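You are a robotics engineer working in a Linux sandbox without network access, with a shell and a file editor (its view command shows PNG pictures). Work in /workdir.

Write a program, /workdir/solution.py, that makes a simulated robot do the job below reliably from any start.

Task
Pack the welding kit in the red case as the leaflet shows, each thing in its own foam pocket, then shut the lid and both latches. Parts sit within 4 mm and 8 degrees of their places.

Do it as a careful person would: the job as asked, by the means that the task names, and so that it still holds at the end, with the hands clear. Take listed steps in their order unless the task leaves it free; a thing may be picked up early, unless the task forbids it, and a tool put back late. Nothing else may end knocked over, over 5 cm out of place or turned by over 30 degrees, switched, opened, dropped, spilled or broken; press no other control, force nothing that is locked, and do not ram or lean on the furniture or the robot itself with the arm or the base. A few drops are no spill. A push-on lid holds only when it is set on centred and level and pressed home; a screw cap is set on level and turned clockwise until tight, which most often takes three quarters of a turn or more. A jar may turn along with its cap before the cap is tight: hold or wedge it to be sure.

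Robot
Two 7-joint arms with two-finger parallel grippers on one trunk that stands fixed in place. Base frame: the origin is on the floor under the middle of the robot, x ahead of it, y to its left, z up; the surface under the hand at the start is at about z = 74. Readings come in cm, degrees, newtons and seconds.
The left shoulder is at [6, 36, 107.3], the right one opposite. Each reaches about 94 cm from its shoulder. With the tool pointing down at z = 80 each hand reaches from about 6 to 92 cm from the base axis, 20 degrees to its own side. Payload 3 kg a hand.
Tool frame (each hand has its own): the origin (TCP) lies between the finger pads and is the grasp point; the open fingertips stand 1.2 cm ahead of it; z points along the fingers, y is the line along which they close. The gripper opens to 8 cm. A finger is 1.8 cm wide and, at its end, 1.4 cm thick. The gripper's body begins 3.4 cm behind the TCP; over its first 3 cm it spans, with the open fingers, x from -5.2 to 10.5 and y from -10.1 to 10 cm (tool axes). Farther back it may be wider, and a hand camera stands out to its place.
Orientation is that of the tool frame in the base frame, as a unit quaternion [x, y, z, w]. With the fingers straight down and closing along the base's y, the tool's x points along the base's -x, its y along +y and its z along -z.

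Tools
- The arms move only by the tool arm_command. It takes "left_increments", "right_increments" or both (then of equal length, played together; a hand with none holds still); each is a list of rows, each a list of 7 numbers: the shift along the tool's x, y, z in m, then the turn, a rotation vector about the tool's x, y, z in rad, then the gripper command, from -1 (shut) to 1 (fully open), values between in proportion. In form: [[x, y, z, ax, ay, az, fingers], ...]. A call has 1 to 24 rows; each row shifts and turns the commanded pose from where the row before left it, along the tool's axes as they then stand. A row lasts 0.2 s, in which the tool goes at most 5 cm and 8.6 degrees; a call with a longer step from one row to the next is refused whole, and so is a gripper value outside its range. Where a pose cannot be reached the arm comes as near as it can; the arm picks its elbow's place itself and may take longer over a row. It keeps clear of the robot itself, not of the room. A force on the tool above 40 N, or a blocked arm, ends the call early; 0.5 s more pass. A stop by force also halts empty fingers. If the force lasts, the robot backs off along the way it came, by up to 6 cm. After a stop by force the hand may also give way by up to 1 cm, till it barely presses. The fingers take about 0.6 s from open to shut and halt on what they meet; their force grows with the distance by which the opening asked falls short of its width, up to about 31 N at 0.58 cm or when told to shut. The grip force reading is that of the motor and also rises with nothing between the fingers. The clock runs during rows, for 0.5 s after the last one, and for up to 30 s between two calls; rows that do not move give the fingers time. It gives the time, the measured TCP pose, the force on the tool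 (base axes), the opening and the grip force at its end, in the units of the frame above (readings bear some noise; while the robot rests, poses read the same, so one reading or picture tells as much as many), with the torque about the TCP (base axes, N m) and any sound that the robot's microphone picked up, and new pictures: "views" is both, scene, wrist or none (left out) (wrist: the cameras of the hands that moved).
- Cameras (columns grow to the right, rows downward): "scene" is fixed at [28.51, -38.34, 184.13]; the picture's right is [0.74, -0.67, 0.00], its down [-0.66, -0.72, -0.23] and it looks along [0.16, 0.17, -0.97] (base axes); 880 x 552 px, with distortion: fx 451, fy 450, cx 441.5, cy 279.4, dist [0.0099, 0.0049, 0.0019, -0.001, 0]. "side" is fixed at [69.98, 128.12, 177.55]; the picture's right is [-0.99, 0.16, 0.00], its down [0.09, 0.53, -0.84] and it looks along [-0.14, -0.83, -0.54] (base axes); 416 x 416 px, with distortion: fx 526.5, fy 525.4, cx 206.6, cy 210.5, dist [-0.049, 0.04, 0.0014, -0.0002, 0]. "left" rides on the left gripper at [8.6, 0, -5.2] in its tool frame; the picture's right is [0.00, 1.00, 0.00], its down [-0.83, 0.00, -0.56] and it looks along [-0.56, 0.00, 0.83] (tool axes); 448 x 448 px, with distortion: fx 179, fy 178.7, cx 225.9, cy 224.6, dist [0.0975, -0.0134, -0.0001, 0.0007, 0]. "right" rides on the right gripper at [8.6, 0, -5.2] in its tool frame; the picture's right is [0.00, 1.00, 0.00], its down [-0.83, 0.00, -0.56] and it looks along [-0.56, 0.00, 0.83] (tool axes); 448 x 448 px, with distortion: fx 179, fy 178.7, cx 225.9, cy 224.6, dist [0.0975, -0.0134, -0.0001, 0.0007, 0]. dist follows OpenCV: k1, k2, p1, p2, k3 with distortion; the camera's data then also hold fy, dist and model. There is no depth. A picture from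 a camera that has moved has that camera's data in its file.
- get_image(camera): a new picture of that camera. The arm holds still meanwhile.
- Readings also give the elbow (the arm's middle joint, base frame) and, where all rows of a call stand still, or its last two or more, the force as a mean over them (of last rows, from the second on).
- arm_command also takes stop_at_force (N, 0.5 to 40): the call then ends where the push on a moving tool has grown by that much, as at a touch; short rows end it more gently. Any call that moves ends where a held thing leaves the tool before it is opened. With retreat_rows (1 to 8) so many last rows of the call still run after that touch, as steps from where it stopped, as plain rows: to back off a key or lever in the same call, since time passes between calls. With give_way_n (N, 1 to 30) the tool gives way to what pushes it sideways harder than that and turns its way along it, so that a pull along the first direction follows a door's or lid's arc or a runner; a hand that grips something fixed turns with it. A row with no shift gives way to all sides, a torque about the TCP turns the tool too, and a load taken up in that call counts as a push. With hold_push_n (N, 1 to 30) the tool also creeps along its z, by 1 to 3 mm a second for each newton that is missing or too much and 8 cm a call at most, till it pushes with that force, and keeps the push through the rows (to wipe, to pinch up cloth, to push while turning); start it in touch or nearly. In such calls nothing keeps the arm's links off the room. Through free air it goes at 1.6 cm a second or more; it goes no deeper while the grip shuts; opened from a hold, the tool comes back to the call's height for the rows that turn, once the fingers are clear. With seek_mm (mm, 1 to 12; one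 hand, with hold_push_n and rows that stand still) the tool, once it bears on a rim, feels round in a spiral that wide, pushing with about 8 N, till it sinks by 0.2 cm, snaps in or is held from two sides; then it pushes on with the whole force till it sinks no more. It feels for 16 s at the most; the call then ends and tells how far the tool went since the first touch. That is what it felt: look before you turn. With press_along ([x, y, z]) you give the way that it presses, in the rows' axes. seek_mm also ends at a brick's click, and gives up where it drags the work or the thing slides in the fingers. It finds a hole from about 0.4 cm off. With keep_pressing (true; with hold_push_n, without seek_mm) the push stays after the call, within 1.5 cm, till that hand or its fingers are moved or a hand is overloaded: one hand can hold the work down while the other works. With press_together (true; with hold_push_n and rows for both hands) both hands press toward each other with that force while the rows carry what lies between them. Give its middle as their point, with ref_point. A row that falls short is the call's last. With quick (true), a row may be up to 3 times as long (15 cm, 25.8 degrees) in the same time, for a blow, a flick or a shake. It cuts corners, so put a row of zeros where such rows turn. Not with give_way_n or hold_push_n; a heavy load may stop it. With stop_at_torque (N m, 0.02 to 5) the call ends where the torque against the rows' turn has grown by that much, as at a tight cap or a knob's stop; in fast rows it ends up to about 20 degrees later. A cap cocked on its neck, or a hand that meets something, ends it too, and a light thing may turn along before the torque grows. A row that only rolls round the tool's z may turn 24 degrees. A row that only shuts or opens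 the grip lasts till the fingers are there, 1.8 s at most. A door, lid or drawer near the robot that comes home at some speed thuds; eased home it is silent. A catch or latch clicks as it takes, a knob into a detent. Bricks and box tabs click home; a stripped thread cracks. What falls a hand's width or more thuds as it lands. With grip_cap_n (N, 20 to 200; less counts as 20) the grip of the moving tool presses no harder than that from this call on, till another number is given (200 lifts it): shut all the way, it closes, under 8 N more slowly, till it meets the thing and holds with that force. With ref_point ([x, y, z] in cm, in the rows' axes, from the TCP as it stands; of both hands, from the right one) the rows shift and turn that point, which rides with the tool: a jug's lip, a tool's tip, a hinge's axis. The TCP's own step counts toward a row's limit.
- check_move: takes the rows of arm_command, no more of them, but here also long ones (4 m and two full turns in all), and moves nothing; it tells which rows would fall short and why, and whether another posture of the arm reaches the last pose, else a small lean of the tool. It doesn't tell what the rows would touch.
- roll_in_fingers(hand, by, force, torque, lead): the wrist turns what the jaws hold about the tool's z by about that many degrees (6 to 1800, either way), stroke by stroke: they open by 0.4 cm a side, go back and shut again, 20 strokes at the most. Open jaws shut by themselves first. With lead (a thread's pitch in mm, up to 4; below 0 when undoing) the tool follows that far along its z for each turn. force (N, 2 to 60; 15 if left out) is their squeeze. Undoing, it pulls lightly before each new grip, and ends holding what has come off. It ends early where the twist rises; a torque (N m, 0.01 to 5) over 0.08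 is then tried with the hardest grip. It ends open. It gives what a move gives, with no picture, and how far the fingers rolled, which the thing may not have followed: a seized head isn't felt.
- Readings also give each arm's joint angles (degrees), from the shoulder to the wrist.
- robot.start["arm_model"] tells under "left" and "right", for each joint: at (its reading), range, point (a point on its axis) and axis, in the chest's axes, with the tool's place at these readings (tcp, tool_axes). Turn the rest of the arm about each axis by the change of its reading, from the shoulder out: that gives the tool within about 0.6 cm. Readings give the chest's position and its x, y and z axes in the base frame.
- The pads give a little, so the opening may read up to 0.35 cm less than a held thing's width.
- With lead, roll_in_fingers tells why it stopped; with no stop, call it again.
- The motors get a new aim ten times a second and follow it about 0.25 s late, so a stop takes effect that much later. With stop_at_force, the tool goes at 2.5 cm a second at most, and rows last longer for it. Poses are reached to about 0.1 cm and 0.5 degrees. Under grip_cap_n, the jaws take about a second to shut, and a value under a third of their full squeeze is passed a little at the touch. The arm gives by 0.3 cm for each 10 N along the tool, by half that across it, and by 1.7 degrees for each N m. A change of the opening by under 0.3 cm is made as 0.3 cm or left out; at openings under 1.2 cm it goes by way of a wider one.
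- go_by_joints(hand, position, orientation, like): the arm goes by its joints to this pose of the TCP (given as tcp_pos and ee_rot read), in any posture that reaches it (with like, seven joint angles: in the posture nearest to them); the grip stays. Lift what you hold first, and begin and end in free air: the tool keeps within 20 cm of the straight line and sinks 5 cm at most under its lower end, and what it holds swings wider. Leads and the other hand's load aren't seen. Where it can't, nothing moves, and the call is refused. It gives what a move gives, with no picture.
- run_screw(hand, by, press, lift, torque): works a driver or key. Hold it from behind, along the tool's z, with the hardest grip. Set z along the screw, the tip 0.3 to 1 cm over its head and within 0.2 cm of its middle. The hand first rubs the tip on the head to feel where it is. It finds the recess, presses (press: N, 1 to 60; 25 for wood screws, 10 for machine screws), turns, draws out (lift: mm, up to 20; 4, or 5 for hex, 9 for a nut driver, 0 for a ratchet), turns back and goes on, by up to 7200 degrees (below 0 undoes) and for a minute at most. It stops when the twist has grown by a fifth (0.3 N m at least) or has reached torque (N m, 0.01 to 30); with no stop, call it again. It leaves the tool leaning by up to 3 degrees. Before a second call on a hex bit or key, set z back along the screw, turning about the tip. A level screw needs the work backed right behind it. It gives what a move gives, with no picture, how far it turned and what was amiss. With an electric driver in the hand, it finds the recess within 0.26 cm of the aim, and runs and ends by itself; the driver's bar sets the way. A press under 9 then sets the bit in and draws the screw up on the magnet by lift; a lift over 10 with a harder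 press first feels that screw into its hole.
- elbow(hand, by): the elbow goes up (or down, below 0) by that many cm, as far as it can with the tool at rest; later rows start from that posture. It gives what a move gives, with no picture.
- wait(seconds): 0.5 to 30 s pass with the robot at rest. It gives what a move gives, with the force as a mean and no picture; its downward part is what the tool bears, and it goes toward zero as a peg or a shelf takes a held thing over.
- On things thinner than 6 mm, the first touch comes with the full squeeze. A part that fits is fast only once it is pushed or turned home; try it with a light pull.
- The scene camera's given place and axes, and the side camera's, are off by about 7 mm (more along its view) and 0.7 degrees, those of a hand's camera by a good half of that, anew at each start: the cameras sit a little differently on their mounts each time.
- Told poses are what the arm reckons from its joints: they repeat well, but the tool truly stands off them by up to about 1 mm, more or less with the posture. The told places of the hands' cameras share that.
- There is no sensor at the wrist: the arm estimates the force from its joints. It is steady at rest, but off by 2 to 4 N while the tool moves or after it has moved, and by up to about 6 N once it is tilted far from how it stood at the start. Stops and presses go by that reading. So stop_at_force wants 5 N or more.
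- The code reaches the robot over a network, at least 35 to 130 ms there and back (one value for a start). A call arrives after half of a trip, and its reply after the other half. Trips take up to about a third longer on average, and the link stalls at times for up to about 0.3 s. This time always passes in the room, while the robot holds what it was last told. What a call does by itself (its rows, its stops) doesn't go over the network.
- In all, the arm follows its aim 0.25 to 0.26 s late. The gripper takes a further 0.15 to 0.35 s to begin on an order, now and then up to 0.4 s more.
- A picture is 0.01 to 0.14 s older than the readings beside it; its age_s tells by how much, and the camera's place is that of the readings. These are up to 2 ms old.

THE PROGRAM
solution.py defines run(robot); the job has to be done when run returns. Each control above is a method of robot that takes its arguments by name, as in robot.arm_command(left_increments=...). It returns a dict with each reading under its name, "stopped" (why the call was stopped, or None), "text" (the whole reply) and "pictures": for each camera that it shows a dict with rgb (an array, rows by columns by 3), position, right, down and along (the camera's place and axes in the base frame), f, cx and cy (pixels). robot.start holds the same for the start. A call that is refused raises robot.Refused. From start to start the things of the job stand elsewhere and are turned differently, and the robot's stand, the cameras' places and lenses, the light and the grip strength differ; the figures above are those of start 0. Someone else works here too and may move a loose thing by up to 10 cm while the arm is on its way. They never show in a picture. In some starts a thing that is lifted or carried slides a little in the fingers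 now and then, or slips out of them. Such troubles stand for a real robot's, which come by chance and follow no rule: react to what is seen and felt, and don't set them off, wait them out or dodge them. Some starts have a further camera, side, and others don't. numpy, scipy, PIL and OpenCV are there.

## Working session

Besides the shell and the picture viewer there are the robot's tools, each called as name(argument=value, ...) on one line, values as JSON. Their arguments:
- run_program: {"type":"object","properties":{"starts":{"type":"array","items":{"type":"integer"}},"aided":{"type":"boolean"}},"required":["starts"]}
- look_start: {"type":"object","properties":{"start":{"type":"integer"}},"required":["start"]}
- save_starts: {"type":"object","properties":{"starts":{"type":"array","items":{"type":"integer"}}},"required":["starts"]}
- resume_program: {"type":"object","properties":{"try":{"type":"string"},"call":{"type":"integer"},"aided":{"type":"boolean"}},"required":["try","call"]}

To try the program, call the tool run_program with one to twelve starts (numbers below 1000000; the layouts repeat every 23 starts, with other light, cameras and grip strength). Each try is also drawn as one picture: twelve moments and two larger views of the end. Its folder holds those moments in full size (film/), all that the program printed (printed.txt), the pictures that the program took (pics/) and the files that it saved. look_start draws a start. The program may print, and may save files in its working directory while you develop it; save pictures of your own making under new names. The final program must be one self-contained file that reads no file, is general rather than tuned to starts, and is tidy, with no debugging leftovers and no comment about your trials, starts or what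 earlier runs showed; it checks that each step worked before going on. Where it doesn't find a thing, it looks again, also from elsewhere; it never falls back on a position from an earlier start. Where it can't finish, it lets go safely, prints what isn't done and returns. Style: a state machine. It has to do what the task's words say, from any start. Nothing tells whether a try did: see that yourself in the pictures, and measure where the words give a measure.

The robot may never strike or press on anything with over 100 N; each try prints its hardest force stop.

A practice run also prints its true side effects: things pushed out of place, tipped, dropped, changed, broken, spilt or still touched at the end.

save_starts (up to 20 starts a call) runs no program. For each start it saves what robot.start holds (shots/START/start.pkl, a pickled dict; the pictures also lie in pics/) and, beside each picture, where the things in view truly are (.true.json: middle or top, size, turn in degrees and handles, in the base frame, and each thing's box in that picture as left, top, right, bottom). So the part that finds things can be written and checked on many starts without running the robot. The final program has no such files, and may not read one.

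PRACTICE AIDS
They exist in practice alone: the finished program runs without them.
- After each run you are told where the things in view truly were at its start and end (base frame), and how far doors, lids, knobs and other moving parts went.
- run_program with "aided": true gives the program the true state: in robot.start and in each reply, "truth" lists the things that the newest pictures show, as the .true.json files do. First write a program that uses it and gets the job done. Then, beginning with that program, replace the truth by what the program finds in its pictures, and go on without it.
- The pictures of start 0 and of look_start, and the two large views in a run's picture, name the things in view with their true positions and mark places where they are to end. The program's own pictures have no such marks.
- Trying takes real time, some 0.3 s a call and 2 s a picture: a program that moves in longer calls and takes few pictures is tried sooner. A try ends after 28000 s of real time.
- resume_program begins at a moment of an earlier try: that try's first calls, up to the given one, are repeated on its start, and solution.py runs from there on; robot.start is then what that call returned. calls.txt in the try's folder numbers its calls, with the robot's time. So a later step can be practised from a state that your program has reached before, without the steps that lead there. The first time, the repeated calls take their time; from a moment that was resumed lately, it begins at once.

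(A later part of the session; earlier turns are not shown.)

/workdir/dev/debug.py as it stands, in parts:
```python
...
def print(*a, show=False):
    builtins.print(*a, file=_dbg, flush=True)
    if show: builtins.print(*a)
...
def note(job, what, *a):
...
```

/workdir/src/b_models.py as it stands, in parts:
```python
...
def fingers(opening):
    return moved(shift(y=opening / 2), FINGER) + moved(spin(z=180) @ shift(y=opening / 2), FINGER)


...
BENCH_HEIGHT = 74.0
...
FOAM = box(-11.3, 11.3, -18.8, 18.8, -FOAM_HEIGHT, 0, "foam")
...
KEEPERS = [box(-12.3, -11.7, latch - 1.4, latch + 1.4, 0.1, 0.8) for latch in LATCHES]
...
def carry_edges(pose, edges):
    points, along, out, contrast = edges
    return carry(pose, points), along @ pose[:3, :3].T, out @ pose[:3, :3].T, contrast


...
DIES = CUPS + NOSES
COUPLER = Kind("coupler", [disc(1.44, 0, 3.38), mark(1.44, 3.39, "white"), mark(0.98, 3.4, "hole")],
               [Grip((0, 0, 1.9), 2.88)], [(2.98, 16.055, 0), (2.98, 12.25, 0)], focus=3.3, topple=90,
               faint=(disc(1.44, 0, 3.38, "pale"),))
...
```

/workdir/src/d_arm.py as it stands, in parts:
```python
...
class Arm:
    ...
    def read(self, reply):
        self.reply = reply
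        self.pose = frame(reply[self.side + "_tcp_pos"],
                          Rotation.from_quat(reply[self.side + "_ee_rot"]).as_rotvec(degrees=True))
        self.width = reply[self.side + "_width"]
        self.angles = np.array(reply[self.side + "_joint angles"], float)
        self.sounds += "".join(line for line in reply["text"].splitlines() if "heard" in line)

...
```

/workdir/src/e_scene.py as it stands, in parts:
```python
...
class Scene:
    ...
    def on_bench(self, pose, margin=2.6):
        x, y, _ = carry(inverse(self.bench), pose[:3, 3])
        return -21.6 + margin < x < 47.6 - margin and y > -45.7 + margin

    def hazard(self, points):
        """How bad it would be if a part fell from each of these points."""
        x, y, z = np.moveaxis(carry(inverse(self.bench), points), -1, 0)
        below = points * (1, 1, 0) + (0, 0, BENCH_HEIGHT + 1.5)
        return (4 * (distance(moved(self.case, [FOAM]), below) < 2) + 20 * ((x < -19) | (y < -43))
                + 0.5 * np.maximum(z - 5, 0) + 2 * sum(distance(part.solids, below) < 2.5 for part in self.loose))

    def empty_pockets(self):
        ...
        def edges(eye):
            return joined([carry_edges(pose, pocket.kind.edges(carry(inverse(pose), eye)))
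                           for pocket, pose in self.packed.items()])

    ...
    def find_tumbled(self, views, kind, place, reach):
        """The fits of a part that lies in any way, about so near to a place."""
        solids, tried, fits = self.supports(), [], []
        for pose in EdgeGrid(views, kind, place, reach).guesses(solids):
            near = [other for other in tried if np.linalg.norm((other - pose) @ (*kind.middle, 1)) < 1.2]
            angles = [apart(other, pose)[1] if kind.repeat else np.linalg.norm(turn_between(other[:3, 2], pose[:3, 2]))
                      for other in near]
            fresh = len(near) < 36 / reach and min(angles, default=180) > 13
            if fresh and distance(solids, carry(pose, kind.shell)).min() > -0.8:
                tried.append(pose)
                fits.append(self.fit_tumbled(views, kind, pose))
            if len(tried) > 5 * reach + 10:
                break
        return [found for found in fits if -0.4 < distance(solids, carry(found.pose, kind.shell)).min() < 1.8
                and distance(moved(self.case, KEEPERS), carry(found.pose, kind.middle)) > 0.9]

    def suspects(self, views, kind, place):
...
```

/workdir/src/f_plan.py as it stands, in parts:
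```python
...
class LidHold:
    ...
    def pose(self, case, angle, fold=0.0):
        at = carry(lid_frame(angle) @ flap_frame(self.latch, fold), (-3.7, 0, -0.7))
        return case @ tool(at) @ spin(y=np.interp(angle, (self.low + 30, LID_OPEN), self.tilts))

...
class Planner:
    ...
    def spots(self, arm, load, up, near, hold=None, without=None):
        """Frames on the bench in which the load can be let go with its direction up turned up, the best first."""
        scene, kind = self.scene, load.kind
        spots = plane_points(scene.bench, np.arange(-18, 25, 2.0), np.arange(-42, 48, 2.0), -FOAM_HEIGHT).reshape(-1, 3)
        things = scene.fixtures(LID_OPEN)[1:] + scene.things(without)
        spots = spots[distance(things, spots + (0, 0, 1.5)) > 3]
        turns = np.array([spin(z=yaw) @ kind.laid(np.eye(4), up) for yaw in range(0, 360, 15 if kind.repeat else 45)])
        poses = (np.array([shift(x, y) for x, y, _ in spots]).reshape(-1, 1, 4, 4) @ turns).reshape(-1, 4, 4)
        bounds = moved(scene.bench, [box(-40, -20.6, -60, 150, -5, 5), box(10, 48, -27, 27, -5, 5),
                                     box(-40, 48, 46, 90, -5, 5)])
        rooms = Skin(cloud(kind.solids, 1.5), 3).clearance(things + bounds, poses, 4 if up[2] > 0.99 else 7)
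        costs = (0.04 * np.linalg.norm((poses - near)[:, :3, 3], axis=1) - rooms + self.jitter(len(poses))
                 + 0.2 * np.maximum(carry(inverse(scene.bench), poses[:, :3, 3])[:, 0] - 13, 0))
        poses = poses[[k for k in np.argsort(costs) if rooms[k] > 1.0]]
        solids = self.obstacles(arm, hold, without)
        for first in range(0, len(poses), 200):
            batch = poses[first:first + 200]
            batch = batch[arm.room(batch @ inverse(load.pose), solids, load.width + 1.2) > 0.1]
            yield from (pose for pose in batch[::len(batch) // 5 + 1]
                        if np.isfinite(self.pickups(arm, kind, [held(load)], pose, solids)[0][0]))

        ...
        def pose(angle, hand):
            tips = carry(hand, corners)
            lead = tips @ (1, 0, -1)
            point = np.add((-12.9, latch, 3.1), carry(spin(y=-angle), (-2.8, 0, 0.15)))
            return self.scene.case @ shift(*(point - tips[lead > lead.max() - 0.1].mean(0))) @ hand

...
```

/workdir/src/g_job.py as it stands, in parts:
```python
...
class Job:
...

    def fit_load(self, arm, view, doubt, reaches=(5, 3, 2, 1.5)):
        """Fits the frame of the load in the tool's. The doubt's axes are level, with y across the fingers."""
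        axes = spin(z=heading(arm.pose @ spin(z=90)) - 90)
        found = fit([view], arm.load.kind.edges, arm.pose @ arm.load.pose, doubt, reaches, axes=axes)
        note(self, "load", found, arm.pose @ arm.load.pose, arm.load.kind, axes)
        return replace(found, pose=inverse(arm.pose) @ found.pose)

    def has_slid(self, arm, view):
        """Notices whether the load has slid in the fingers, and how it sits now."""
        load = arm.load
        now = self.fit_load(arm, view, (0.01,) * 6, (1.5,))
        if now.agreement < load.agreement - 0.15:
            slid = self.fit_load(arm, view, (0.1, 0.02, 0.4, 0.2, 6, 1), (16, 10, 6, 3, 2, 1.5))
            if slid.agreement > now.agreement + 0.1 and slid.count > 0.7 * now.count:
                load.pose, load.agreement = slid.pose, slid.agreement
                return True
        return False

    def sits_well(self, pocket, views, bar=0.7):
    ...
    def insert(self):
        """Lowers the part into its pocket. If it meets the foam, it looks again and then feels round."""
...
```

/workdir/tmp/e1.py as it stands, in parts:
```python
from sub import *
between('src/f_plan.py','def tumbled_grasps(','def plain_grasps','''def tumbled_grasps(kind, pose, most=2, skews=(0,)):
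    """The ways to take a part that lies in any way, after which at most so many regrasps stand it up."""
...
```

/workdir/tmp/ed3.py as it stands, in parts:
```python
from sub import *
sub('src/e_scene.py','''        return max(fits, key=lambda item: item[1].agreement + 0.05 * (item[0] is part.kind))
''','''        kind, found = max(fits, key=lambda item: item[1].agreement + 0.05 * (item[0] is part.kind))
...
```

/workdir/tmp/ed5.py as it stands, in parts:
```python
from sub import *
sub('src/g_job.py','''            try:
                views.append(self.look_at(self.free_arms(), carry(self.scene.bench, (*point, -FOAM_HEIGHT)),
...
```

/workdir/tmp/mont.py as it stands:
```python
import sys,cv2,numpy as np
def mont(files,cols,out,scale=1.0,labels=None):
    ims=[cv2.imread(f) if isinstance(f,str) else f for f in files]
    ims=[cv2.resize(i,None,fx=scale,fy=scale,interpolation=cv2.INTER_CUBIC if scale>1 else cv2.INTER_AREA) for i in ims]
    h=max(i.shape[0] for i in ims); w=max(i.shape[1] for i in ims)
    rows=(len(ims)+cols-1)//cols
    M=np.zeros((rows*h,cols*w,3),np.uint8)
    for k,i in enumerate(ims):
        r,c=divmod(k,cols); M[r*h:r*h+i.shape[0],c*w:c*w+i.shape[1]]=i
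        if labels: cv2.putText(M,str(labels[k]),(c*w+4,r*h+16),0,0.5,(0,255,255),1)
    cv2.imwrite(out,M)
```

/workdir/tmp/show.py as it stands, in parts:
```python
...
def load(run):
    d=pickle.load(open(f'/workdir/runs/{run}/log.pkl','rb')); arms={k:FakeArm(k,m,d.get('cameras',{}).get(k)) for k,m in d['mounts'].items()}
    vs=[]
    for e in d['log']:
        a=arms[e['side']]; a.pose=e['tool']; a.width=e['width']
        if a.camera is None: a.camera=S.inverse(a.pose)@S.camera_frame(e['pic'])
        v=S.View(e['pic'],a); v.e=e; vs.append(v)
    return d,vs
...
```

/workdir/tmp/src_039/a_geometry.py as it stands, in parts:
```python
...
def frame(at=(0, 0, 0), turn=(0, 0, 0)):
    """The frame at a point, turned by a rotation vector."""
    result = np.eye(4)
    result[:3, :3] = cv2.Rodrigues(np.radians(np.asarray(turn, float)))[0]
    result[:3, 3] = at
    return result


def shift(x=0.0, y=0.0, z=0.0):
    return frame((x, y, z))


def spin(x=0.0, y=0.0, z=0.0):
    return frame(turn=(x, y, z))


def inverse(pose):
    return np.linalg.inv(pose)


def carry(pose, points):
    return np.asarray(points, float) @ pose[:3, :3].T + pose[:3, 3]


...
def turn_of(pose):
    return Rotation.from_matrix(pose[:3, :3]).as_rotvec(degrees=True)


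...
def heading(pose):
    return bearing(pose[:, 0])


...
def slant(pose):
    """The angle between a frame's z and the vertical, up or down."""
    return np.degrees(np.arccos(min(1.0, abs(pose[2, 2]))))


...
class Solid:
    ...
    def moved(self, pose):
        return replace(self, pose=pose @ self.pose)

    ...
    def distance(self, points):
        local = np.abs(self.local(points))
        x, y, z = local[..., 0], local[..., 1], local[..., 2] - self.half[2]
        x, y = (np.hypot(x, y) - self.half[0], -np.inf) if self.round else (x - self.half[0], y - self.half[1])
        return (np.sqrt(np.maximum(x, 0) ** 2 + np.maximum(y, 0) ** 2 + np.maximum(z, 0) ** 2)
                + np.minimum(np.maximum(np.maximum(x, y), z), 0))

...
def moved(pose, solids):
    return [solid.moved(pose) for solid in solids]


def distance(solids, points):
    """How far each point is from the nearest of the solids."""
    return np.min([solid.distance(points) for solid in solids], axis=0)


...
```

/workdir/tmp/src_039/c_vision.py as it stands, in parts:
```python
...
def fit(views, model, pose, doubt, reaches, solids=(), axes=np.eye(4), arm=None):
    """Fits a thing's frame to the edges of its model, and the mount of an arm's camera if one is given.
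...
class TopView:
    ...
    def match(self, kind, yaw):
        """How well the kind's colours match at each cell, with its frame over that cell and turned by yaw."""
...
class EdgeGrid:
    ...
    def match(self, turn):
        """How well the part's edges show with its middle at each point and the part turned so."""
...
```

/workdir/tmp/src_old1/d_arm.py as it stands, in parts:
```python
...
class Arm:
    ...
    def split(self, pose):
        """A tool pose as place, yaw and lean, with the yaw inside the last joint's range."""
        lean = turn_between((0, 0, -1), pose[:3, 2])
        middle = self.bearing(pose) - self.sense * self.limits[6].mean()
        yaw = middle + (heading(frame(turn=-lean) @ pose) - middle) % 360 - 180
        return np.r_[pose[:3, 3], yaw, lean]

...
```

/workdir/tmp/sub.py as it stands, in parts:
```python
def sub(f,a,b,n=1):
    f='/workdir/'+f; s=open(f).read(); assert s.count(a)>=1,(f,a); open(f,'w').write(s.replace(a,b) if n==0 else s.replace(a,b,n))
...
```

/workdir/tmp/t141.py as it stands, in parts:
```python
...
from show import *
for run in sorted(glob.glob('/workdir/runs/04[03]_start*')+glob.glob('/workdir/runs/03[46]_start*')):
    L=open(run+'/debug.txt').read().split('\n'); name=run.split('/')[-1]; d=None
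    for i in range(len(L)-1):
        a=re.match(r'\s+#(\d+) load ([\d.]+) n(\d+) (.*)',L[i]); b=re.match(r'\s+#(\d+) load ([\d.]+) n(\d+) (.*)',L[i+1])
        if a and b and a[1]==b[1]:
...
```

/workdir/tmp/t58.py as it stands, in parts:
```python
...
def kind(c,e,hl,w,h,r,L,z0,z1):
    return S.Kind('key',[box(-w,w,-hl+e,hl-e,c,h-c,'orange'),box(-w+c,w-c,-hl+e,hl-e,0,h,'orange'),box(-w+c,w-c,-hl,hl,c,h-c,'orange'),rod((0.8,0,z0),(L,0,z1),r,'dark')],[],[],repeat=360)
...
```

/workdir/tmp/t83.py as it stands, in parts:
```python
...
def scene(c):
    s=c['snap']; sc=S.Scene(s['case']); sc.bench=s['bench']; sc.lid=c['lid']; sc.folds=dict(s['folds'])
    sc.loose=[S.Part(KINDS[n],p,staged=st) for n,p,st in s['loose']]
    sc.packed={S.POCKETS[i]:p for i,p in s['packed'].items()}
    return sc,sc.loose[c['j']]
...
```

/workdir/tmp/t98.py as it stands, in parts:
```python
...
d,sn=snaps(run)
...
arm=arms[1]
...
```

```bash
cd /workdir; grep -n "^def fit" -A52 src/c_vision.py; grep -n "BOLT = " -A8 src/b_models.py; grep -n "def cup\|def die" -A12 src/b_models.py
```

```text
109:def fit(views, model, pose, doubt, reaches, solids=(), axes=np.eye(4), arm=None):
110-    """Fits a thing's frame to the edges of its model, and the mount of an arm's camera if one is given.
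111-
112-    The doubt tells how far the thing may be shifted along the axes, and turned about them.
113-    """
114-    pivot = axes.copy()
115-    pivot[:3, 3] = pose[:3, 3]
116-    rest = inverse(pivot) @ pose
117-    doubt = np.r_[doubt, [0.3] * 3 + [0.5] * 3 if arm else []]
118-    values = np.r_[np.zeros(6), np.r_[arm.mount[:3, 3], turn_of(arm.mount)] if arm else []]
119-
120-    def placed(v):
121-        return pivot @ frame(v[:3], v[3:6]) @ rest
122-
123-    def misses(v):
124-        now, mount = placed(v), frame(v[6:9], v[9:]) if arm else None
125-        return np.concatenate([
126-            ((view.project(carry(now, points), view.tool @ arm.camera @ mount if arm else None) - found) * across).sum(1)
127-            for view, points, found, across, _ in matches])
128-
129-    for reach in reaches:
130-        pose, matches = placed(values), []
131-        for view in views:
132-            edges = model(carry(inverse(pose), view.eye))
133-            points, along, out, contrast = (column[view.sees(carry(pose, edges[0]), solids)] for column in edges)
134-            if len(points):
135-                matches.append((view, points, *view.edges(
136-                    carry(pose, points), along @ pose[:3, :3].T, out @ pose[:3, :3].T, contrast, reach)))
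137-        if not matches:
138-            return Fit(pose)
139-        clear = np.concatenate([match[-1] for match in matches])
140-        values = adjust(misses, 2 * clear, values, doubt, max(0.6, reach / 2))
141-        if arm:
142-            arm.mount = frame(values[6:9], values[9:])
143-    play = 0.025 if len({view.arm for view in views}) == 1 else 0.06
144-    slack = np.concatenate([0.3 + play * view.focal[0] / np.linalg.norm(carry(pose, points) - view.eye, axis=1)
145-                            for view, points, *_ in matches])
146-    return Fit(placed(values), np.mean(clear * np.clip(2 - np.abs(misses(values)) / slack, 0, 1)), len(clear))
147-
148-
149-def slide(views, model, pose, reach, solids=()):
150-    """The frame shifted on the level, by up to reach, to where its model's edges show best; and how well."""
151-    shifts = plane_points(np.eye(4), *[np.linspace(-reach, reach, 15)] * 2, 0).reshape(-1, 1, 3)
152-    scores = [np.zeros((len(shifts), 10))]
153-    for view in views:
154-        edges = carry_edges(pose, model(carry(inverse(pose), view.eye)))
155-        points, along, out, contrast = (column[view.sees(edges[0], solids)][::2] for column in edges)
156-        if len(points):
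157-            pixels, across = view.project(points + shifts), view.across(points, along, out)
158-            inner, outer = view.sample(pixels - 1.3 * across), view.sample(pixels + 1.3 * across)
159-            scores.append(np.clip(step_of(outer - inner, contrast) / ((outer + inner).mean(-1) + 0.3) / 0.08, -0.5, 1))
160-    scores = np.hstack(scores).mean(1)
161-    return shift(*shifts[scores.argmax(), 0]) @ pose, scores.max()
226:BOLT = Kind("bolt", [disc(0.33, 0, 2.5, "metal"), disc(0.65, 2.5, 3.3, "metal"), mark(0.33, 3.3, "hole")],
227-            [Grip((0, 0, z), 1.3, offsets=(-0.6, 0.6)) for z in (1.8, 2.3)],
228-            [(2.185, y, 0) for y in (-12.785, -14.988, -17.19)],
229-            outlines=[circle_edges(2.185, y, 0.39) for y in (-12.785, -14.988, -17.19)], focus=3.3,
230-            lying=82, cores=[disc(0.65, 2.5, 3.3), disc(0.33, 0, 3.3), disc(0.33, 0.5, 2)], sway=0,
231-            faint=(disc(0.33, 0, 2.5, "pale"), disc(0.65, 2.5, 3.3, "pale")))
232-TAPE = Kind(
233-    "tape measure",
234-    [box(-2.45, 2.45, -2.45, 0.25, 0, 2.6, "yellow"), disc(2.2, 0, 2.6, "yellow", 0.25, 0.25),
192:def cup(size, radius, height, bore, y):
193-    return Kind(f"{size} cup die", [disc(radius, 0, height, "dark"), mark(bore, height, "hole")],
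194-                [Grip((0, 0, 1.9), 2 * radius)], [(-3.23, y, 0)])
195-
196-
197-def nose(size, radius, shoulder, height, tip, y):
198-    return Kind(f"{size} nose die",
199-                [disc(radius, 0, shoulder, "dark"), disc(tip, shoulder, height, "dark"), mark(0.41, height, "hole")],
200-                [Grip((0, 0, shoulder + 0.3), 2 * tip)], [(-8.63, y, 0)],
201-                cores=[disc(radius, 0, shoulder), disc(tip, 0, height)],
202-                faint=(mark(radius - 0.05, shoulder, "metal"), mark(tip - 0.05, height, "metal")))
203-
204-
```

```bash
cd /workdir/tmp; cat > t142.py <<'E'
import glob,re,sys
from show import *
KINDS={k.name:k for k in S.KIT}
def fitp(v,kind,pose,doubt,reaches,axes,about):
    off=S.inverse(pose)@S.shift(*(about-pose[:3,3]))@pose   # frame at 'about'
    o=off[:3,3]
    f=S.fit([v],lambda eye:S.carry_edges(S.shift(*-o),kind.edges(eye+o)),pose@S.shift(*o),doubt,reaches,axes=axes)
    return S.replace(f,pose=f.pose@S.shift(*-o))
R=(16,10,6,3,2,1.5)
rows=[]
for run in sorted(glob.glob('/workdir/runs/04[03]_start*')+glob.glob('/workdir/runs/036_start*'))[int(sys.argv[1])::2]:
    L=open(run+'/debug.txt').read().split('\n'); name=run.split('/')[-1]; d=None
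    for i in range(len(L)-1):
        a=re.match(r'\s+#(\d+) load ([\d.]+) n(\d+) (.*)',L[i]); b=re.match(r'\s+#(\d+) load ([\d.]+) n(\d+) (.*)',L[i+1])
        if a and b and a[1]==b[1]:
            if d is None: d,vs=load(name)
            n=int(a[1]); e=d['log'][n]; kn,lp=e['load']; kind=KINDS[kn]; v=vs[n]; T=e['tool']; P=T@lp
            c=S.carry(P,kind.middle)
            ts=[t for t in e['truth'] or [] if 'centre' in t and np.linalg.norm(np.array(t['centre'])-c)<2.5]
            axes=S.spin(z=S.heading(T@S.spin(z=90))-90)
            now=S.fit([v],kind.edges,P,(.01,)*6,(1.5,),axes=axes)
            old=S.fit([v],kind.edges,P,(0.1,0.02,0.4,0.2,6,1),R,axes=axes)
            new=fitp(v,kind,P,(0.02,0.02,0.4,0.2,4,1),R,axes,S.carry(T,(0,0,0.5)))
            def desc(f):
                dd=axes[:3,:3].T@(f.pose-P)[:3,3]; r=axes[:3,:3].T@S.turn_of(f.pose@S.inverse(P))
                acc=f.agreement>now.agreement+.1 and f.count>.7*now.count
                return f"{f.agreement:.2f}{'*' if acc else ' '} x{dd[0]:5.2f} z{dd[2]:5.2f} r{r[1]:5.1f}"
            tr=''
            if ts:
                t=ts[0]; dd=axes[:3,:3].T@(np.array(t['centre'])-c); tr=f"x{dd[0]:5.2f} z{dd[2]:5.2f} t{t['tilt']} was{S.slant(P@S.spin(x=180)) if 0 else np.degrees(np.arccos(min(1,P[2,2]))):.0f}"
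            print(f"{kn[:10]:10} {name[-3:]} {n:3} {now.agreement:.2f} | {desc(old)} | {desc(new)} | {tr}",flush=True)
E
(python3 t142.py 0 > o0.txt 2>&1 &  python3 t142.py 1 > o1.txt 2>&1; wait); sort o0.txt o1.txt | cut -c1-130
```

```text
bolt       124  86 0.34 | 0.41  x-0.03 z 0.07 r  0.1 | 0.44  x-0.03 z 0.05 r  0.5 | x 0.02 z 0.04 t0 was0
bolt       138  84 0.36 | 0.36  x-0.06 z-0.46 r  5.7 | 0.38  x-0.31 z-0.22 r  5.5 | x 0.04 z 0.06 t0 was0
bolt       138  94 0.34 | 0.57* x-0.07 z 0.07 r  0.1 | 0.52* x-0.22 z 0.03 r  4.2 | x-0.08 z 0.08 t2 was0
bolt       144  88 0.45 | 0.39  x-0.08 z 0.23 r -5.4 | 0.26  x 0.08 z 0.02 r -1.5 | x-0.08 z 0.04 t1 was0
bolt       144  89 0.46 | 0.43  x-0.09 z 0.23 r -5.4 | 0.26  x 0.07 z 0.02 r -1.4 | x-0.05 z 0.03 t1 was0
bolt       145 124 0.36 | 0.46* x 0.07 z 0.04 r -2.8 | 0.55* x 0.14 z-0.02 r -2.6 | x 0.06 z 0.05 t0 was0
bolt       149 114 0.46 | 0.65* x 0.08 z-0.02 r -1.0 | 0.71* x 0.07 z-0.00 r -1.3 | x-0.06 z 0.09 t0 was0
bolt       151 109 0.35 | 0.55* x 0.00 z 0.09 r -1.6 | 0.63* x 0.09 z 0.04 r -1.7 | x 0.02 z 0.06 t1 was0
bolt       155 129 0.52 | 0.65* x 0.05 z 0.06 r -2.8 | 0.68* x 0.13 z 0.01 r -2.7 | x 0.02 z 0.01 t2 was0
bolt       155 134 0.42 | 0.42  x 0.08 z-0.01 r -2.1 | 0.43  x 0.11 z-0.03 r -2.2 | x-0.06 z-0.06 t0 was0
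bolt       157  97 0.33 | 0.57* x 0.10 z-0.03 r -1.3 | 0.71* x 0.09 z-0.01 r -1.7 | x 0.03 z-0.01 t0 was0
bolt       157 103 0.33 | 0.58* x 0.09 z 0.02 r -0.8 | 0.63* x 0.07 z 0.04 r -1.2 | x 0.04 z 0.09 t0 was0
bolt       158  93 0.38 | 0.54* x-0.00 z 0.15 r -3.6 | 0.56* x 0.13 z 0.03 r -2.5 | x 0.06 z 0.10 t1 was0
bolt       191 102 0.53 | 0.44  x-0.02 z 0.03 r 14.2 | 0.63  x 0.08 z 0.00 r -1.8 | x-0.01 z 0.01 t0 was0
bolt       191 113 0.46 | 0.45  x 0.01 z-0.30 r 31.5 | 0.58* x-0.10 z 0.00 r  2.0 | x 0.05 z-0.02 t0 was0
bolt       197 167 0.49 | 0.72* x 0.04 z 0.02 r -1.4 | 0.67* x 0.07 z 0.01 r -1.6 | x-0.04 z 0.06 t1 was0
bolt       198 198 0.34 | 0.42  x 0.07 z 0.11 r -4.5 | 0.42  x 0.19 z-0.06 r -3.9 | x-0.02 z 0.11 t1 was0
bolt       199 107 0.42 | 0.57* x 0.01 z-0.19 r  8.7 | 0.70  x 0.71 z 0.09 r-15.5 | x 0.01 z 0.01 t2 was0
bolt       201  88 0.21 | 0.48* x-0.05 z-0.26 r 22.8 | 0.65* x 0.04 z-0.22 r -0.9 | x-0.04 z-0.20 t0 was0
bolt       201  96 0.47 | 0.60* x 0.07 z-0.04 r -2.3 | 0.64* x 0.16 z-0.06 r -3.3 | x 0.04 z 0.08 t1 was0
bolt       201 102 0.54 | 0.51  x-0.03 z-0.15 r  9.8 | 0.55  x-0.85 z 0.06 r 18.6 | x 0.03 z 0.08 t0 was0
bolt       214 117 0.49 | 0.50  x 0.03 z 0.04 r -3.0 | 0.55  x 0.20 z-0.17 r -4.2 | x 0.00 z 0.09 t0 was0
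bolt       231  88 0.43 | 0.36  x 0.00 z 0.05 r 14.3 | 0.42  x 0.18 z-0.03 r -4.1 | x-0.08 z-0.04 t1 was0
bolt       232  79 0.51 | 0.62* x 0.04 z-0.03 r  2.1 | 0.60  x 0.04 z 0.01 r -0.7 | x-0.03 z 0.03 t1 was0
bolt       237 109 0.37 | 0.72* x-0.03 z 0.09 r -4.9 | 0.71* x 0.15 z-0.12 r -2.9 | x-0.07 z 0.08 t0 was0
bolt       237 115 0.25 | 0.50* x-0.06 z 0.28 r -7.4 | 0.29  x 0.11 z-0.21 r -2.4 | x 0.06 z-0.03 t1 was0
bolt       240  86 0.57 | 0.68* x 0.01 z 0.15 r -2.6 | 0.72* x 0.08 z 0.09 r -1.8 | x-0.01 z 0.11 t1 was0
bolt       243 104 0.50 | 0.52  x 0.03 z-0.06 r 22.7 | 0.71* x 0.08 z 0.02 r -1.8 | x 0.02 z 0.07 t1 was0
bolt       245  86 0.31 | 0.48* x-0.04 z 0.17 r 10.3 | 0.74* x 0.18 z 0.04 r -4.1 | x-0.01 z 0.04 t0 was0
bolt       246 105 0.47 | 0.55  x-0.03 z 0.19 r -7.7 | 0.39  x 0.19 z-0.06 r -4.4 | x-0.02 z-0.01 t1 was0
bolt       249  33 0.47 | 0.59* x 0.08 z-0.00 r -0.2 | 0.79* x 0.23 z-0.01 r -4.0 | x-0.44 z 0.02 t1 was0
bolt       249 106 0.20 | 0.44* x 0.07 z-0.14 r -0.4 | 0.50* x 0.08 z-0.10 r -1.9 | x 0.05 z-0.16 t0 was0
coupler    138  74 0.48 | 0.58  x-0.04 z 0.13 r -1.5 | 0.54  x 0.09 z 0.06 r -2.0 | x 0.10 z 0.04 t0 was0
coupler    145 108 0.42 | 0.48  x 0.02 z 0.07 r -1.3 | 0.48  x 0.06 z 0.06 r -1.4 | x 0.02 z 0.02 t0 was0
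coupler    145 113 0.72 | 0.72  x 0.03 z-0.05 r -0.2 | 0.71  x-0.01 z-0.02 r  0.2 | x 0.02 z 0.09 t0 was0
coupler    152  92 0.68 | 0.68  x 0.04 z 0.55 r -6.5 | 0.65  x 0.45 z 0.35 r -9.5 | x 0.06 z 0.11 t0 was0
coupler    153  77 0.41 | 0.49  x 0.01 z 0.06 r -0.4 | 0.46  x 0.02 z 0.06 r -0.4 | x-0.05 z 0.07 t0 was0
coupler    155 104 0.49 | 0.48  x-0.01 z 0.34 r -6.1 | 0.49  x 0.32 z 0.20 r -7.3 | x-0.00 z-0.01 t0 was0
coupler    158  82 0.43 | 0.64* x 0.07 z-0.08 r -0.3 | 0.61* x 0.04 z-0.06 r -0.8 | x 0.01 z 0.06 t0 was0
coupler    199  91 0.54 | 0.55  x 0.04 z-0.04 r  0.7 | 0.50  x-0.01 z 0.02 r  0.2 | x 0.09 z 0.07 t0 was0
coupler    201  83 0.42 | 0.47  x 0.05 z 0.12 r -3.8 | 0.49  x 0.22 z 0.08 r -5.0 | x-0.03 z 0.03 t0 was0
coupler    214 102 0.75 | 0.76  x 0.03 z-0.01 r -0.3 | 0.75  x 0.01 z 0.00 r -0.2 | x-0.02 z 0.15 t0 was0
coupler    220 101 0.50 | 0.54  x 0.05 z 0.02 r  0.2 | 0.53  x-0.01 z 0.04 r  0.3 | x 0.03 z 0.06 t0 was0
coupler    222  98 0.43 | 0.49  x-0.02 z 0.09 r -1.0 | 0.50  x 0.06 z 0.06 r -1.3 | x-0.04 z-0.02 t180 was0
coupler    230  81 0.37 | 0.57* x-0.02 z 0.15 r -1.9 | 0.57* x 0.11 z 0.10 r -2.5 | x 0.03 z 0.11 t0 was0
coupler    243  83 0.37 | 0.56* x 0.03 z 0.12 r -1.5 | 0.56* x 0.08 z 0.10 r -1.7 | x-0.12 z 0.09 t0 was0
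coupler    245  81 0.47 | 0.53  x 0.04 z-0.02 r  0.1 | 0.52  x-0.01 z 0.00 r  0.3 | x 0.06 z 0.03 t0 was0
key        124 125 0.01 | 0.99* x 0.01 z 0.22 r  2.0 | 0.94* x-0.02 z 0.28 r  0.7 | 
key        144 134 0.31 | 0.99* x-0.40 z-0.09 r -0.6 | 0.50* x-0.28 z-0.43 r  9.7 | 
key        144 139 0.40 | 0.80* x 0.10 z-0.22 r -3.6 | 0.81* x 0.10 z-0.22 r -3.9 | 
key        145 179 0.39 | 0.73* x 0.04 z-0.14 r -4.1 | 0.74* x 0.09 z-0.18 r -4.2 | 
key        150 142 0.64 | 0.70  x 0.00 z 0.07 r -7.6 | 0.75* x-0.03 z-0.05 r  1.3 | 
key        151 138 0.73 | 0.76  x-0.03 z 0.04 r  1.0 | 0.75  x-0.01 z 0.04 r  0.3 | 
key        152 141 0.64 | 0.79* x 0.08 z-0.03 r  0.4 | 0.78* x 0.05 z 0.05 r -1.6 | 
key        153 123 0.69 | 0.78  x 0.01 z 0.01 r  0.2 | 0.80* x-0.03 z 0.02 r  1.0 | 
key        153 127 0.77 | 0.79  x 0.04 z 0.00 r -0.3 | 0.80  x 0.01 z 0.03 r -0.2 | 
key        155 164 0.09 | 0.58* x-0.04 z-0.19 r  1.3 | 0.57* x-0.03 z-0.20 r  1.2 | 
key        191 188 0.48 | 0.41  x 0.01 z 0.22 r -3.3 | 0.43  x 0.08 z 0.18 r -3.6 | 
key        191 189 0.42 | 0.41  x-0.00 z 0.29 r -4.1 | 0.40  x 0.10 z 0.23 r -4.6 | 
key        197 203 0.50 | 0.51  x-0.01 z 0.17 r -2.9 | 0.53  x 0.07 z 0.14 r -3.2 | 
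key        198  48 0.20 | 0.72* x 0.02 z-0.19 r  3.9 | 0.67* x-0.08 z-0.18 r  3.3 | 
key        198 237 0.46 | 0.44  x 0.03 z 0.31 r -3.6 | 0.48  x 0.09 z 0.28 r -3.8 | 
key        199 147 0.21 | 0.61* x 0.01 z-0.19 r  4.4 | 0.57* x-0.15 z-0.18 r  5.1 | 
key        201 130 0.09 | 0.98* x-0.01 z-0.14 r  2.5 | 0.97* x-0.07 z-0.12 r  2.6 | 
key        201 131 0.10 | 0.92* x 0.00 z-0.30 r  4.6 | 0.91* x-0.10 z-0.29 r  3.7 | 
key        201 132 0.62 | 0.66  x 0.02 z 0.00 r -0.0 | 0.66  x 0.00 z 0.01 r -0.0 | 
key        222 164 0.71 | 0.76  x 0.06 z 0.02 r -1.0 | 0.73  x 0.03 z 0.06 r -0.9 | 
key        222 165 0.69 | 0.76  x 0.03 z 0.03 r -0.3 | 0.78  x 0.01 z 0.05 r -0.1 | 
key        231 120 0.35 | 0.40  x-0.09 z-0.16 r  5.1 | 0.50* x-0.12 z-0.14 r  5.1 | 
key        232 122 0.78 | 0.82  x 0.06 z-0.01 r -0.2 | 0.84  x 0.01 z 0.03 r  0.2 | 
key        234 117 0.63 | 0.56  x 0.01 z-0.07 r -4.6 | 0.56  x 0.14 z-0.07 r -5.4 | 
key        234 118 0.55 | 0.53  x-0.01 z-0.09 r -3.1 | 0.49  x 0.05 z-0.07 r -1.7 | 
key        237 172 0.59 | 0.46  x-0.02 z-0.03 r  0.7 | 0.49  x-0.03 z-0.03 r  1.1 | 
key        240 116 0.24 | 0.88* x-0.47 z-0.19 r -2.2 | 0.37* x-0.20 z-1.05 r  6.6 | 
key        244 173 0.41 | 0.49  x 0.04 z 0.02 r -0.2 | 0.44  x 0.02 z-0.00 r -0.9 | 
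key        244 177 0.66 | 0.78* x 0.03 z 0.06 r -1.5 | 0.79* x 0.03 z 0.06 r -1.5 | 
key        245 121 0.23 | 0.72* x 0.02 z-0.13 r  3.5 | 0.69* x-0.12 z-0.13 r  4.0 | 
key        245 126 0.75 | 0.80  x 0.04 z 0.03 r -1.5 | 0.80  x 0.04 z 0.03 r -1.5 | 
key        246 145 0.56 | 0.46  x-0.02 z-0.12 r -3.0 | 0.49  x 0.06 z-0.15 r -2.7 | 
large cup  157  60 0.55 | 0.74* x 0.17 z-0.07 r -0.5 | 0.57  x 0.03 z-0.00 r -0.2 | x 0.09 z-0.02 t0 was0
large cup  234  48 0.24 | 0.68* x 0.10 z-0.43 r -0.4 | 0.67* x 0.04 z-0.39 r -0.4 | x 0.00 z-0.41 t0 was0
marker     150 111 0.70 | 0.65  x-0.19 z 0.06 r -3.9 | 0.67  x 0.06 z 0.13 r -2.3 | x-0.07 z 0.07 t1 was0
marker     152 118 0.17 | 0.36* x-0.00 z 0.11 r  1.0 | 0.36* x-0.02 z 0.11 r  0.9 | x-0.03 z 0.13 t0 was0
marker     197  66 0.25 | 0.81* x 0.05 z 0.01 r -3.6 | 0.76* x-0.03 z-0.30 r  0.8 | x-0.05 z-0.15 t3 was0
marker     197  67 0.43 | 0.92* x 0.05 z-0.02 r -1.7 | 0.93* x 0.06 z-0.01 r -2.0 | x-0.04 z-0.26 t4 was0
marker     220  43 0.18 | 0.62* x-0.04 z-0.36 r -4.1 | 0.35* x 0.00 z-0.16 r  0.1 | x-0.11 z-0.49 t42 was0
marker     221 134 0.33 | 0.47* x-0.00 z-0.08 r -6.4 | 0.43* x 0.14 z-0.13 r -6.6 | x-0.01 z 0.02 t0 was0
marker     237 151 0.13 | 0.82* x-0.23 z-0.51 r -0.4 | 0.36* x-0.09 z-0.01 r  4.1 | x-0.24 z-0.41 t10 was0
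marker     244 103 0.36 | 0.44  x 0.01 z-0.11 r -6.8 | 0.35  x 0.14 z-0.17 r -7.2 | x 0.01 z 0.00 t0 was0
marker     244 104 0.35 | 0.42  x-0.01 z-0.12 r -6.4 | 0.28  x 0.12 z-0.19 r -6.0 | x-0.08 z 0.06 t0 was0
medium cup 149  54 0.40 | 0.81* x 0.13 z-0.21 r -0.1 | 0.72* x 0.05 z-0.14 r -0.4 | x-0.02 z-0.17 t0 was0
medium cup 158  51 0.72 | 0.84* x 0.12 z-0.06 r -0.2 | 0.72  x 0.06 z 0.02 r -1.0 | x 0.01 z 0.06 t0 was0
medium cup 237  68 0.64 | 0.52  x-0.13 z 0.45 r -5.5 | 0.64  x 0.15 z 0.13 r -3.6 | x-0.05 z-0.04 t0 was0
medium nos 198 176 0.63 | 0.79* x 0.10 z 0.04 r -2.2 | 0.83* x 0.13 z 0.01 r -2.4 | x 0.03 z-0.07 t0 was0
small cup  152  56 0.67 | 0.89* x 0.17 z-0.09 r -0.2 | 0.69  x 0.10 z 0.04 r -2.1 | x-0.20 z-0.00 t0 was0
small cup  201  46 0.62 | 0.80* x 0.15 z-0.10 r  0.3 | 0.66  x 0.07 z-0.00 r -1.0 | x-0.02 z 0.02 t1 was0
small cup  249  47 0.56 | 0.83* x 0.19 z-0.12 r  0.3 | 0.59  x 0.10 z 0.05 r -1.9 | x 0.02 z-0.04 t0 was0
small cup  249  50 0.16 | 0.94* x-0.34 z 0.04 r  8.4 | 0.94* x-0.40 z 0.08 r  8.5 | x-0.25 z 0.15 t8 was0
small cup  250  48 0.48 | 0.80* x 0.35 z-0.43 r  4.2 | 0.62* x 0.10 z 0.05 r -2.4 | x-0.06 z-0.03 t0 was0
small cup  250  55 0.49 | 0.82* x 0.35 z-0.42 r  4.1 | 0.62* x 0.11 z 0.04 r -2.3 | x 0.04 z 0.02 t0 was0
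small cup  250  58 0.30 | 0.92* x-0.30 z 0.22 r  0.4 | 0.54* x 0.01 z 0.10 r -0.4 | x-0.46 z 0.39 t1 was1
stand foot 150 131 0.61 | 0.95* x 0.06 z-0.19 r  0.2 | 0.95* x-0.00 z-0.14 r  0.4 | x-0.01 z-0.10 t0 was0
stand foot 153 117 0.70 | 0.96* x-0.07 z 0.05 r  4.0 | 0.96* x-0.13 z 0.10 r  3.9 | x-0.08 z 0.10 t3 was0
stand foot 155  37 0.21 | 0.92* x 0.28 z-0.38 r -5.4 | 0.87* x 0.23 z-0.31 r -5.9 | x 0.07 z-0.29 t6 was0
stand foot 155 153 0.28 | 0.95* x 0.21 z-0.35 r -3.8 | 0.90* x 0.21 z-0.28 r -5.4 | x 0.06 z-0.35 t4 was0
stand foot 155 158 0.35 | 0.95* x 0.08 z-0.34 r  0.6 | 0.92* x-0.02 z-0.29 r  0.8 | x 0.01 z-0.30 t0 was0
stand foot 199  46 0.03 | 0.08  x 0.01 z 0.07 r  1.0 | 0.04  x-0.01 z-0.06 r  0.2 | x 1.49 z-0.21 t1 was0
stand foot 220 134 0.22 | 0.92* x 0.04 z-0.29 r  3.9 | 0.88* x-0.13 z-0.21 r  4.1 | x-0.09 z-0.23 t3 was0
stand foot 234 108 0.28 | 0.92* x 0.16 z-0.26 r -2.6 | 0.86* x 0.18 z-0.18 r -4.7 | x 0.05 z-0.19 t3 was0
stand foot 240 153 0.84 | 1.00* x 0.06 z 0.02 r  2.3 | 1.00* x 0.13 z-0.02 r -2.3 | x-0.02 z 0.00 t90 was90
stand foot 250  37 0.16 | 0.66* x 0.07 z 0.42 r  5.6 | 0.49* x 0.33 z 0.91 r -9.2 | x 0.66 z 0.06 t0 was0
tape measu 199 113 0.15 | 0.88* x 0.09 z-0.68 r  3.6 | 0.70* x-0.19 z-0.50 r  4.4 | x-0.08 z-0.53 t3 was0
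welder     155  51 0.13 | 0.70* x-0.07 z-0.32 r  2.3 | 0.69* x-0.11 z-0.31 r  2.1 | x-0.10 z-0.37 t3 was0
welder     221  44 0.21 | 0.72* x-0.06 z-0.30 r  1.9 | 0.73* x-0.09 z-0.27 r  1.7 | x-0.02 z-0.28 t2 was0
welder     245  39 0.21 | 0.75* x-0.13 z-0.29 r  2.2 | 0.75* x-0.14 z-0.29 r  2.1 | x 0.04 z-0.35 t3 was0
welder     250  42 0.13 | 0.64* x-0.20 z-0.45 r  3.4 | 0.66* x-0.22 z-0.45 r  3.5 | x-0.03 z-0.41 t4 was0
```

```bash
cd /workdir; cat tmp/sub.py; cp -r src tmp/src_043; python3 - <<'E'
import sys; sys.path.insert(0,'/workdir/tmp')
from sub import sub
sub('src/c_vision.py','''    The doubt tells how far the thing may be shifted along the axes, and turned about them.
    """
    pivot = axes.copy()
    pivot[:3, 3] = pose[:3, 3]
''','''    The doubt tells how far the thing may be shifted along the axes, and turned about them. They start from its origin.
    """
    pivot = shift(*pose[:3, 3]) @ axes
''')
sub('src/g_job.py','''    def fit_load(self, arm, view, doubt, reaches=(5, 3, 2, 1.5)):
        """Fits the frame of the load in the tool's. The doubt's axes are level, with y across the fingers."""
        axes = spin(z=heading(arm.pose @ spin(z=90)) - 90)
        found = fit([view], arm.load.kind.edges, arm.pose @ arm.load.pose, doubt, reaches, axes=axes)
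        note(self, "load", found, arm.pose @ arm.load.pose, arm.load.kind, axes)
        return replace(found, pose=inverse(arm.pose) @ found.pose)
''','''    def fit_load(self, arm, view, doubt, reaches=(5, 3, 2, 1.5), about_pads=False):
        """Fits the frame of the load in the tool's. The doubt's axes are level, with y across the fingers."""
        pose = arm.pose @ arm.load.pose
        axes = frame(about_pads * (carry(arm.pose, (0, 0, 0.5)) - pose[:3, 3]), (0, 0, heading(arm.pose @ spin(z=90)) - 90))
        found = fit([view], arm.load.kind.edges, pose, doubt, reaches, axes=axes)
        note(self, "load", found, pose, arm.load.kind, axes)
        return replace(found, pose=inverse(arm.pose) @ found.pose)
''')
sub('src/g_job.py','''        """Notices whether the load has slid in the fingers, and how it sits now."""
        load = arm.load
        now = self.fit_load(arm, view, (0.01,) * 6, (1.5,))
        if now.agreement < load.agreement - 0.15:
            slid = self.fit_load(arm, view, (0.1, 0.02, 0.4, 0.2, 6, 1), (16, 10, 6, 3, 2, 1.5))
''','''        """Notices whether the load has slid in the fingers, and how it sits now.

        The camera hardly tells how far off a die or a coupler is, so these may only sink or swing about the pads.
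        """
        load, stocky = arm.load, arm.load.kind in (*DIES, COUPLER)
        now = self.fit_load(arm, view, (0.01,) * 6, (1.5,))
        if now.agreement < load.agreement - 0.15:
            doubt = (0.02, 0.02, 0.4, 0.2, 4, 1) if stocky else (0.1, 0.02, 0.4, 0.2, 6, 1)
            slid = self.fit_load(arm, view, doubt, (16, 10, 6, 3, 2, 1.5), stocky)
''')
sub('src/e_scene.py','''        """How bad it would be if a part fell from each of these points."""
        x, y, z = np.moveaxis(carry(inverse(self.bench), points), -1, 0)
        below = points * (1, 1, 0) + (0, 0, BENCH_HEIGHT + 1.5)
        return (4 * (distance(moved(self.case, [FOAM]), below) < 2) + 20 * ((x < -19) | (y < -43))
                + 0.5 * np.maximum(z - 5, 0) + 2 * sum(distance(part.solids, below) < 2.5 for part in self.loose))
''','''        """How bad it would be if a part fell from each of these points: worst where it could bounce off the bench."""
        x, y, z = np.moveaxis(carry(inverse(self.bench), points), -1, 0)
        below = points * (1, 1, 0) + (0, 0, BENCH_HEIGHT + 1.5)
        return (np.interp(x, (-22, -13, -9), (30, 8, 0)) + 20 * (y < -43) + 0.5 * np.maximum(z - 5, 0)
                + 4 * (distance(moved(self.case, [FOAM]), below) < 2)
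                + 2 * sum(distance(part.solids, below) < 2.5 for part in self.loose))
''')
sub('src/e_scene.py','''                and distance(moved(self.case, KEEPERS), carry(found.pose, kind.middle)) > 0.9]''','''                and distance(moved(self.case, KEEPERS), carry(found.pose, kind.middle)) > 0.9
                and self.on_bench(found.pose @ shift(*kind.middle), 0)]''')
sub('src/f_plan.py','''                 + 0.2 * np.maximum(carry(inverse(scene.bench), poses[:, :3, 3])[:, 0] - 13, 0))''','''                 + np.interp(carry(inverse(scene.bench), poses[:, :3, 3])[:, 0], (-18, -9, 13, 24), (4.5, 0, 0, 2.2)))''')
E
grep -n "axes=" src/*.py; ./build.sh; cat tmp/allfeas.sh tmp/allfake.sh; cat tmp/routes.py | head -40
```

```text
def sub(f,a,b,n=1):
    f='/workdir/'+f; s=open(f).read(); assert s.count(a)>=1,(f,a); open(f,'w').write(s.replace(a,b) if n==0 else s.replace(a,b,n))
def between(f,a,b,new):
    f='/workdir/'+f; s=open(f).read(); i=s.index(a); j=s.index(b,i) if b else len(s); open(f,'w').write(s[:i]+new+s[j:])
src/c_vision.py:109:def fit(views, model, pose, doubt, reaches, solids=(), axes=np.eye(4), arm=None):
src/g_job.py:207:        found = fit([view], arm.load.kind.edges, pose, doubt, reaches, axes=axes)
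cd /workdir; (OMP_NUM_THREADS=1 timeout 570 python3 tmp/feas.py 0 1 2 3 4 5 6 7 8 9 10 11 > tmp/f1.txt 2>&1 & OMP_NUM_THREADS=1 timeout 570 python3 tmp/feas.py 12 13 14 15 16 17 18 19 20 21 22 > tmp/f2.txt 2>&1; wait); cat tmp/f1.txt tmp/f2.txt 
cd /workdir/tmp; rm -f fk_*.txt; echo $@ | tr ' ' '\n' | OMP_NUM_THREADS=1 xargs -P2 -I{} sh -c 'timeout 900 python3 fake.py {} $SEED > fk_{}.txt 2>&1'; for k in $@; do tail -n 8 fk_$k.txt; done
from feas import *
R=pickle.load(open('routes.pkl','rb'))
def one(n):
    k,seed,name,side,hover,opening,load,solids,own,pose,at=R[n]; sc,arms,pl=setup(k); a=[x for x in arms if x.side==side][0]; kind=[kd for kd in S.KIT if kd.name==name][0]; out=[]
    used=[]; ex=S.Router.escape
    def e(s,*x): used.append(1); return ex(s,*x)
    S.Router.escape=e
    for way in (0,1):
        start,goal=((a.parking,hover),(hover,a.parking))[way]; a.aim=a.pose=start; a.angles=a.postures([start])[0][0]; a.opening=a.width=opening
        if way and load: a.load=S.Load(kind,*load); a.opening=0; a.width=load[1]
        solids=[s for s in solids if not np.allclose(s.half,(4,21.75,15.5))]+S.moved(sc.bench,S.LEAFLET)
        bench,*rest=solids+([] if a.load else own); t=time.process_time(); used.clear()
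        pl.obstacles_now=lambda arm: [bench]+rest
        try: r=len(pl.route(a,goal))
        except S.NoWay: r='FAIL'
        out.append(f"{r}{'x'*bool(used)}/{time.process_time()-t:.0f}s")
    S.Router.escape=ex
    u=S.carry(S.inverse(sc.case),hover[:3,3])
    return n,f"#{n} L{k} {name[:6]}({u[0]:.0f},{u[1]:.0f}){side[0]} "+' '.join(out)
if __name__=='__main__':
    from multiprocessing import Pool
    with Pool(2) as P: res=P.map(one,[int(a) for a in sys.argv[1:]] or range(len(R)),1)
    print(len(res),'; '.join(l for n,l in res if 'x' in l or 'FAIL' in l)); print('hard:',*[n for n,l in res if 'x' in l or 'FAIL' in l]); print('fails',sum(l.count('FAIL') for n,l in res))
```

```bash
cd /workdir/tmp; time bash allfake.sh 10 20
```

```text
Traceback (most recent call last):
  File "/workdir/tmp/fake.py", line 78, in <module>
    r=Robot(); job=S.Job(S.Counting(r)); S.JOB[:]=[job]; job.run()
                         ^^^^^^^^^^
AttributeError: module 'solution' has no attribute 'Counting'. Did you mean: 'Counter'?
Traceback (most recent call last):
  File "/workdir/tmp/fake.py", line 78, in <module>
    r=Robot(); job=S.Job(S.Counting(r)); S.JOB[:]=[job]; job.run()
                         ^^^^^^^^^^
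AttributeError: module 'solution' has no attribute 'Counting'. Did you mean: 'Counter'?
real	0m0.667s
user	0m1.007s
sys	0m0.132s
```

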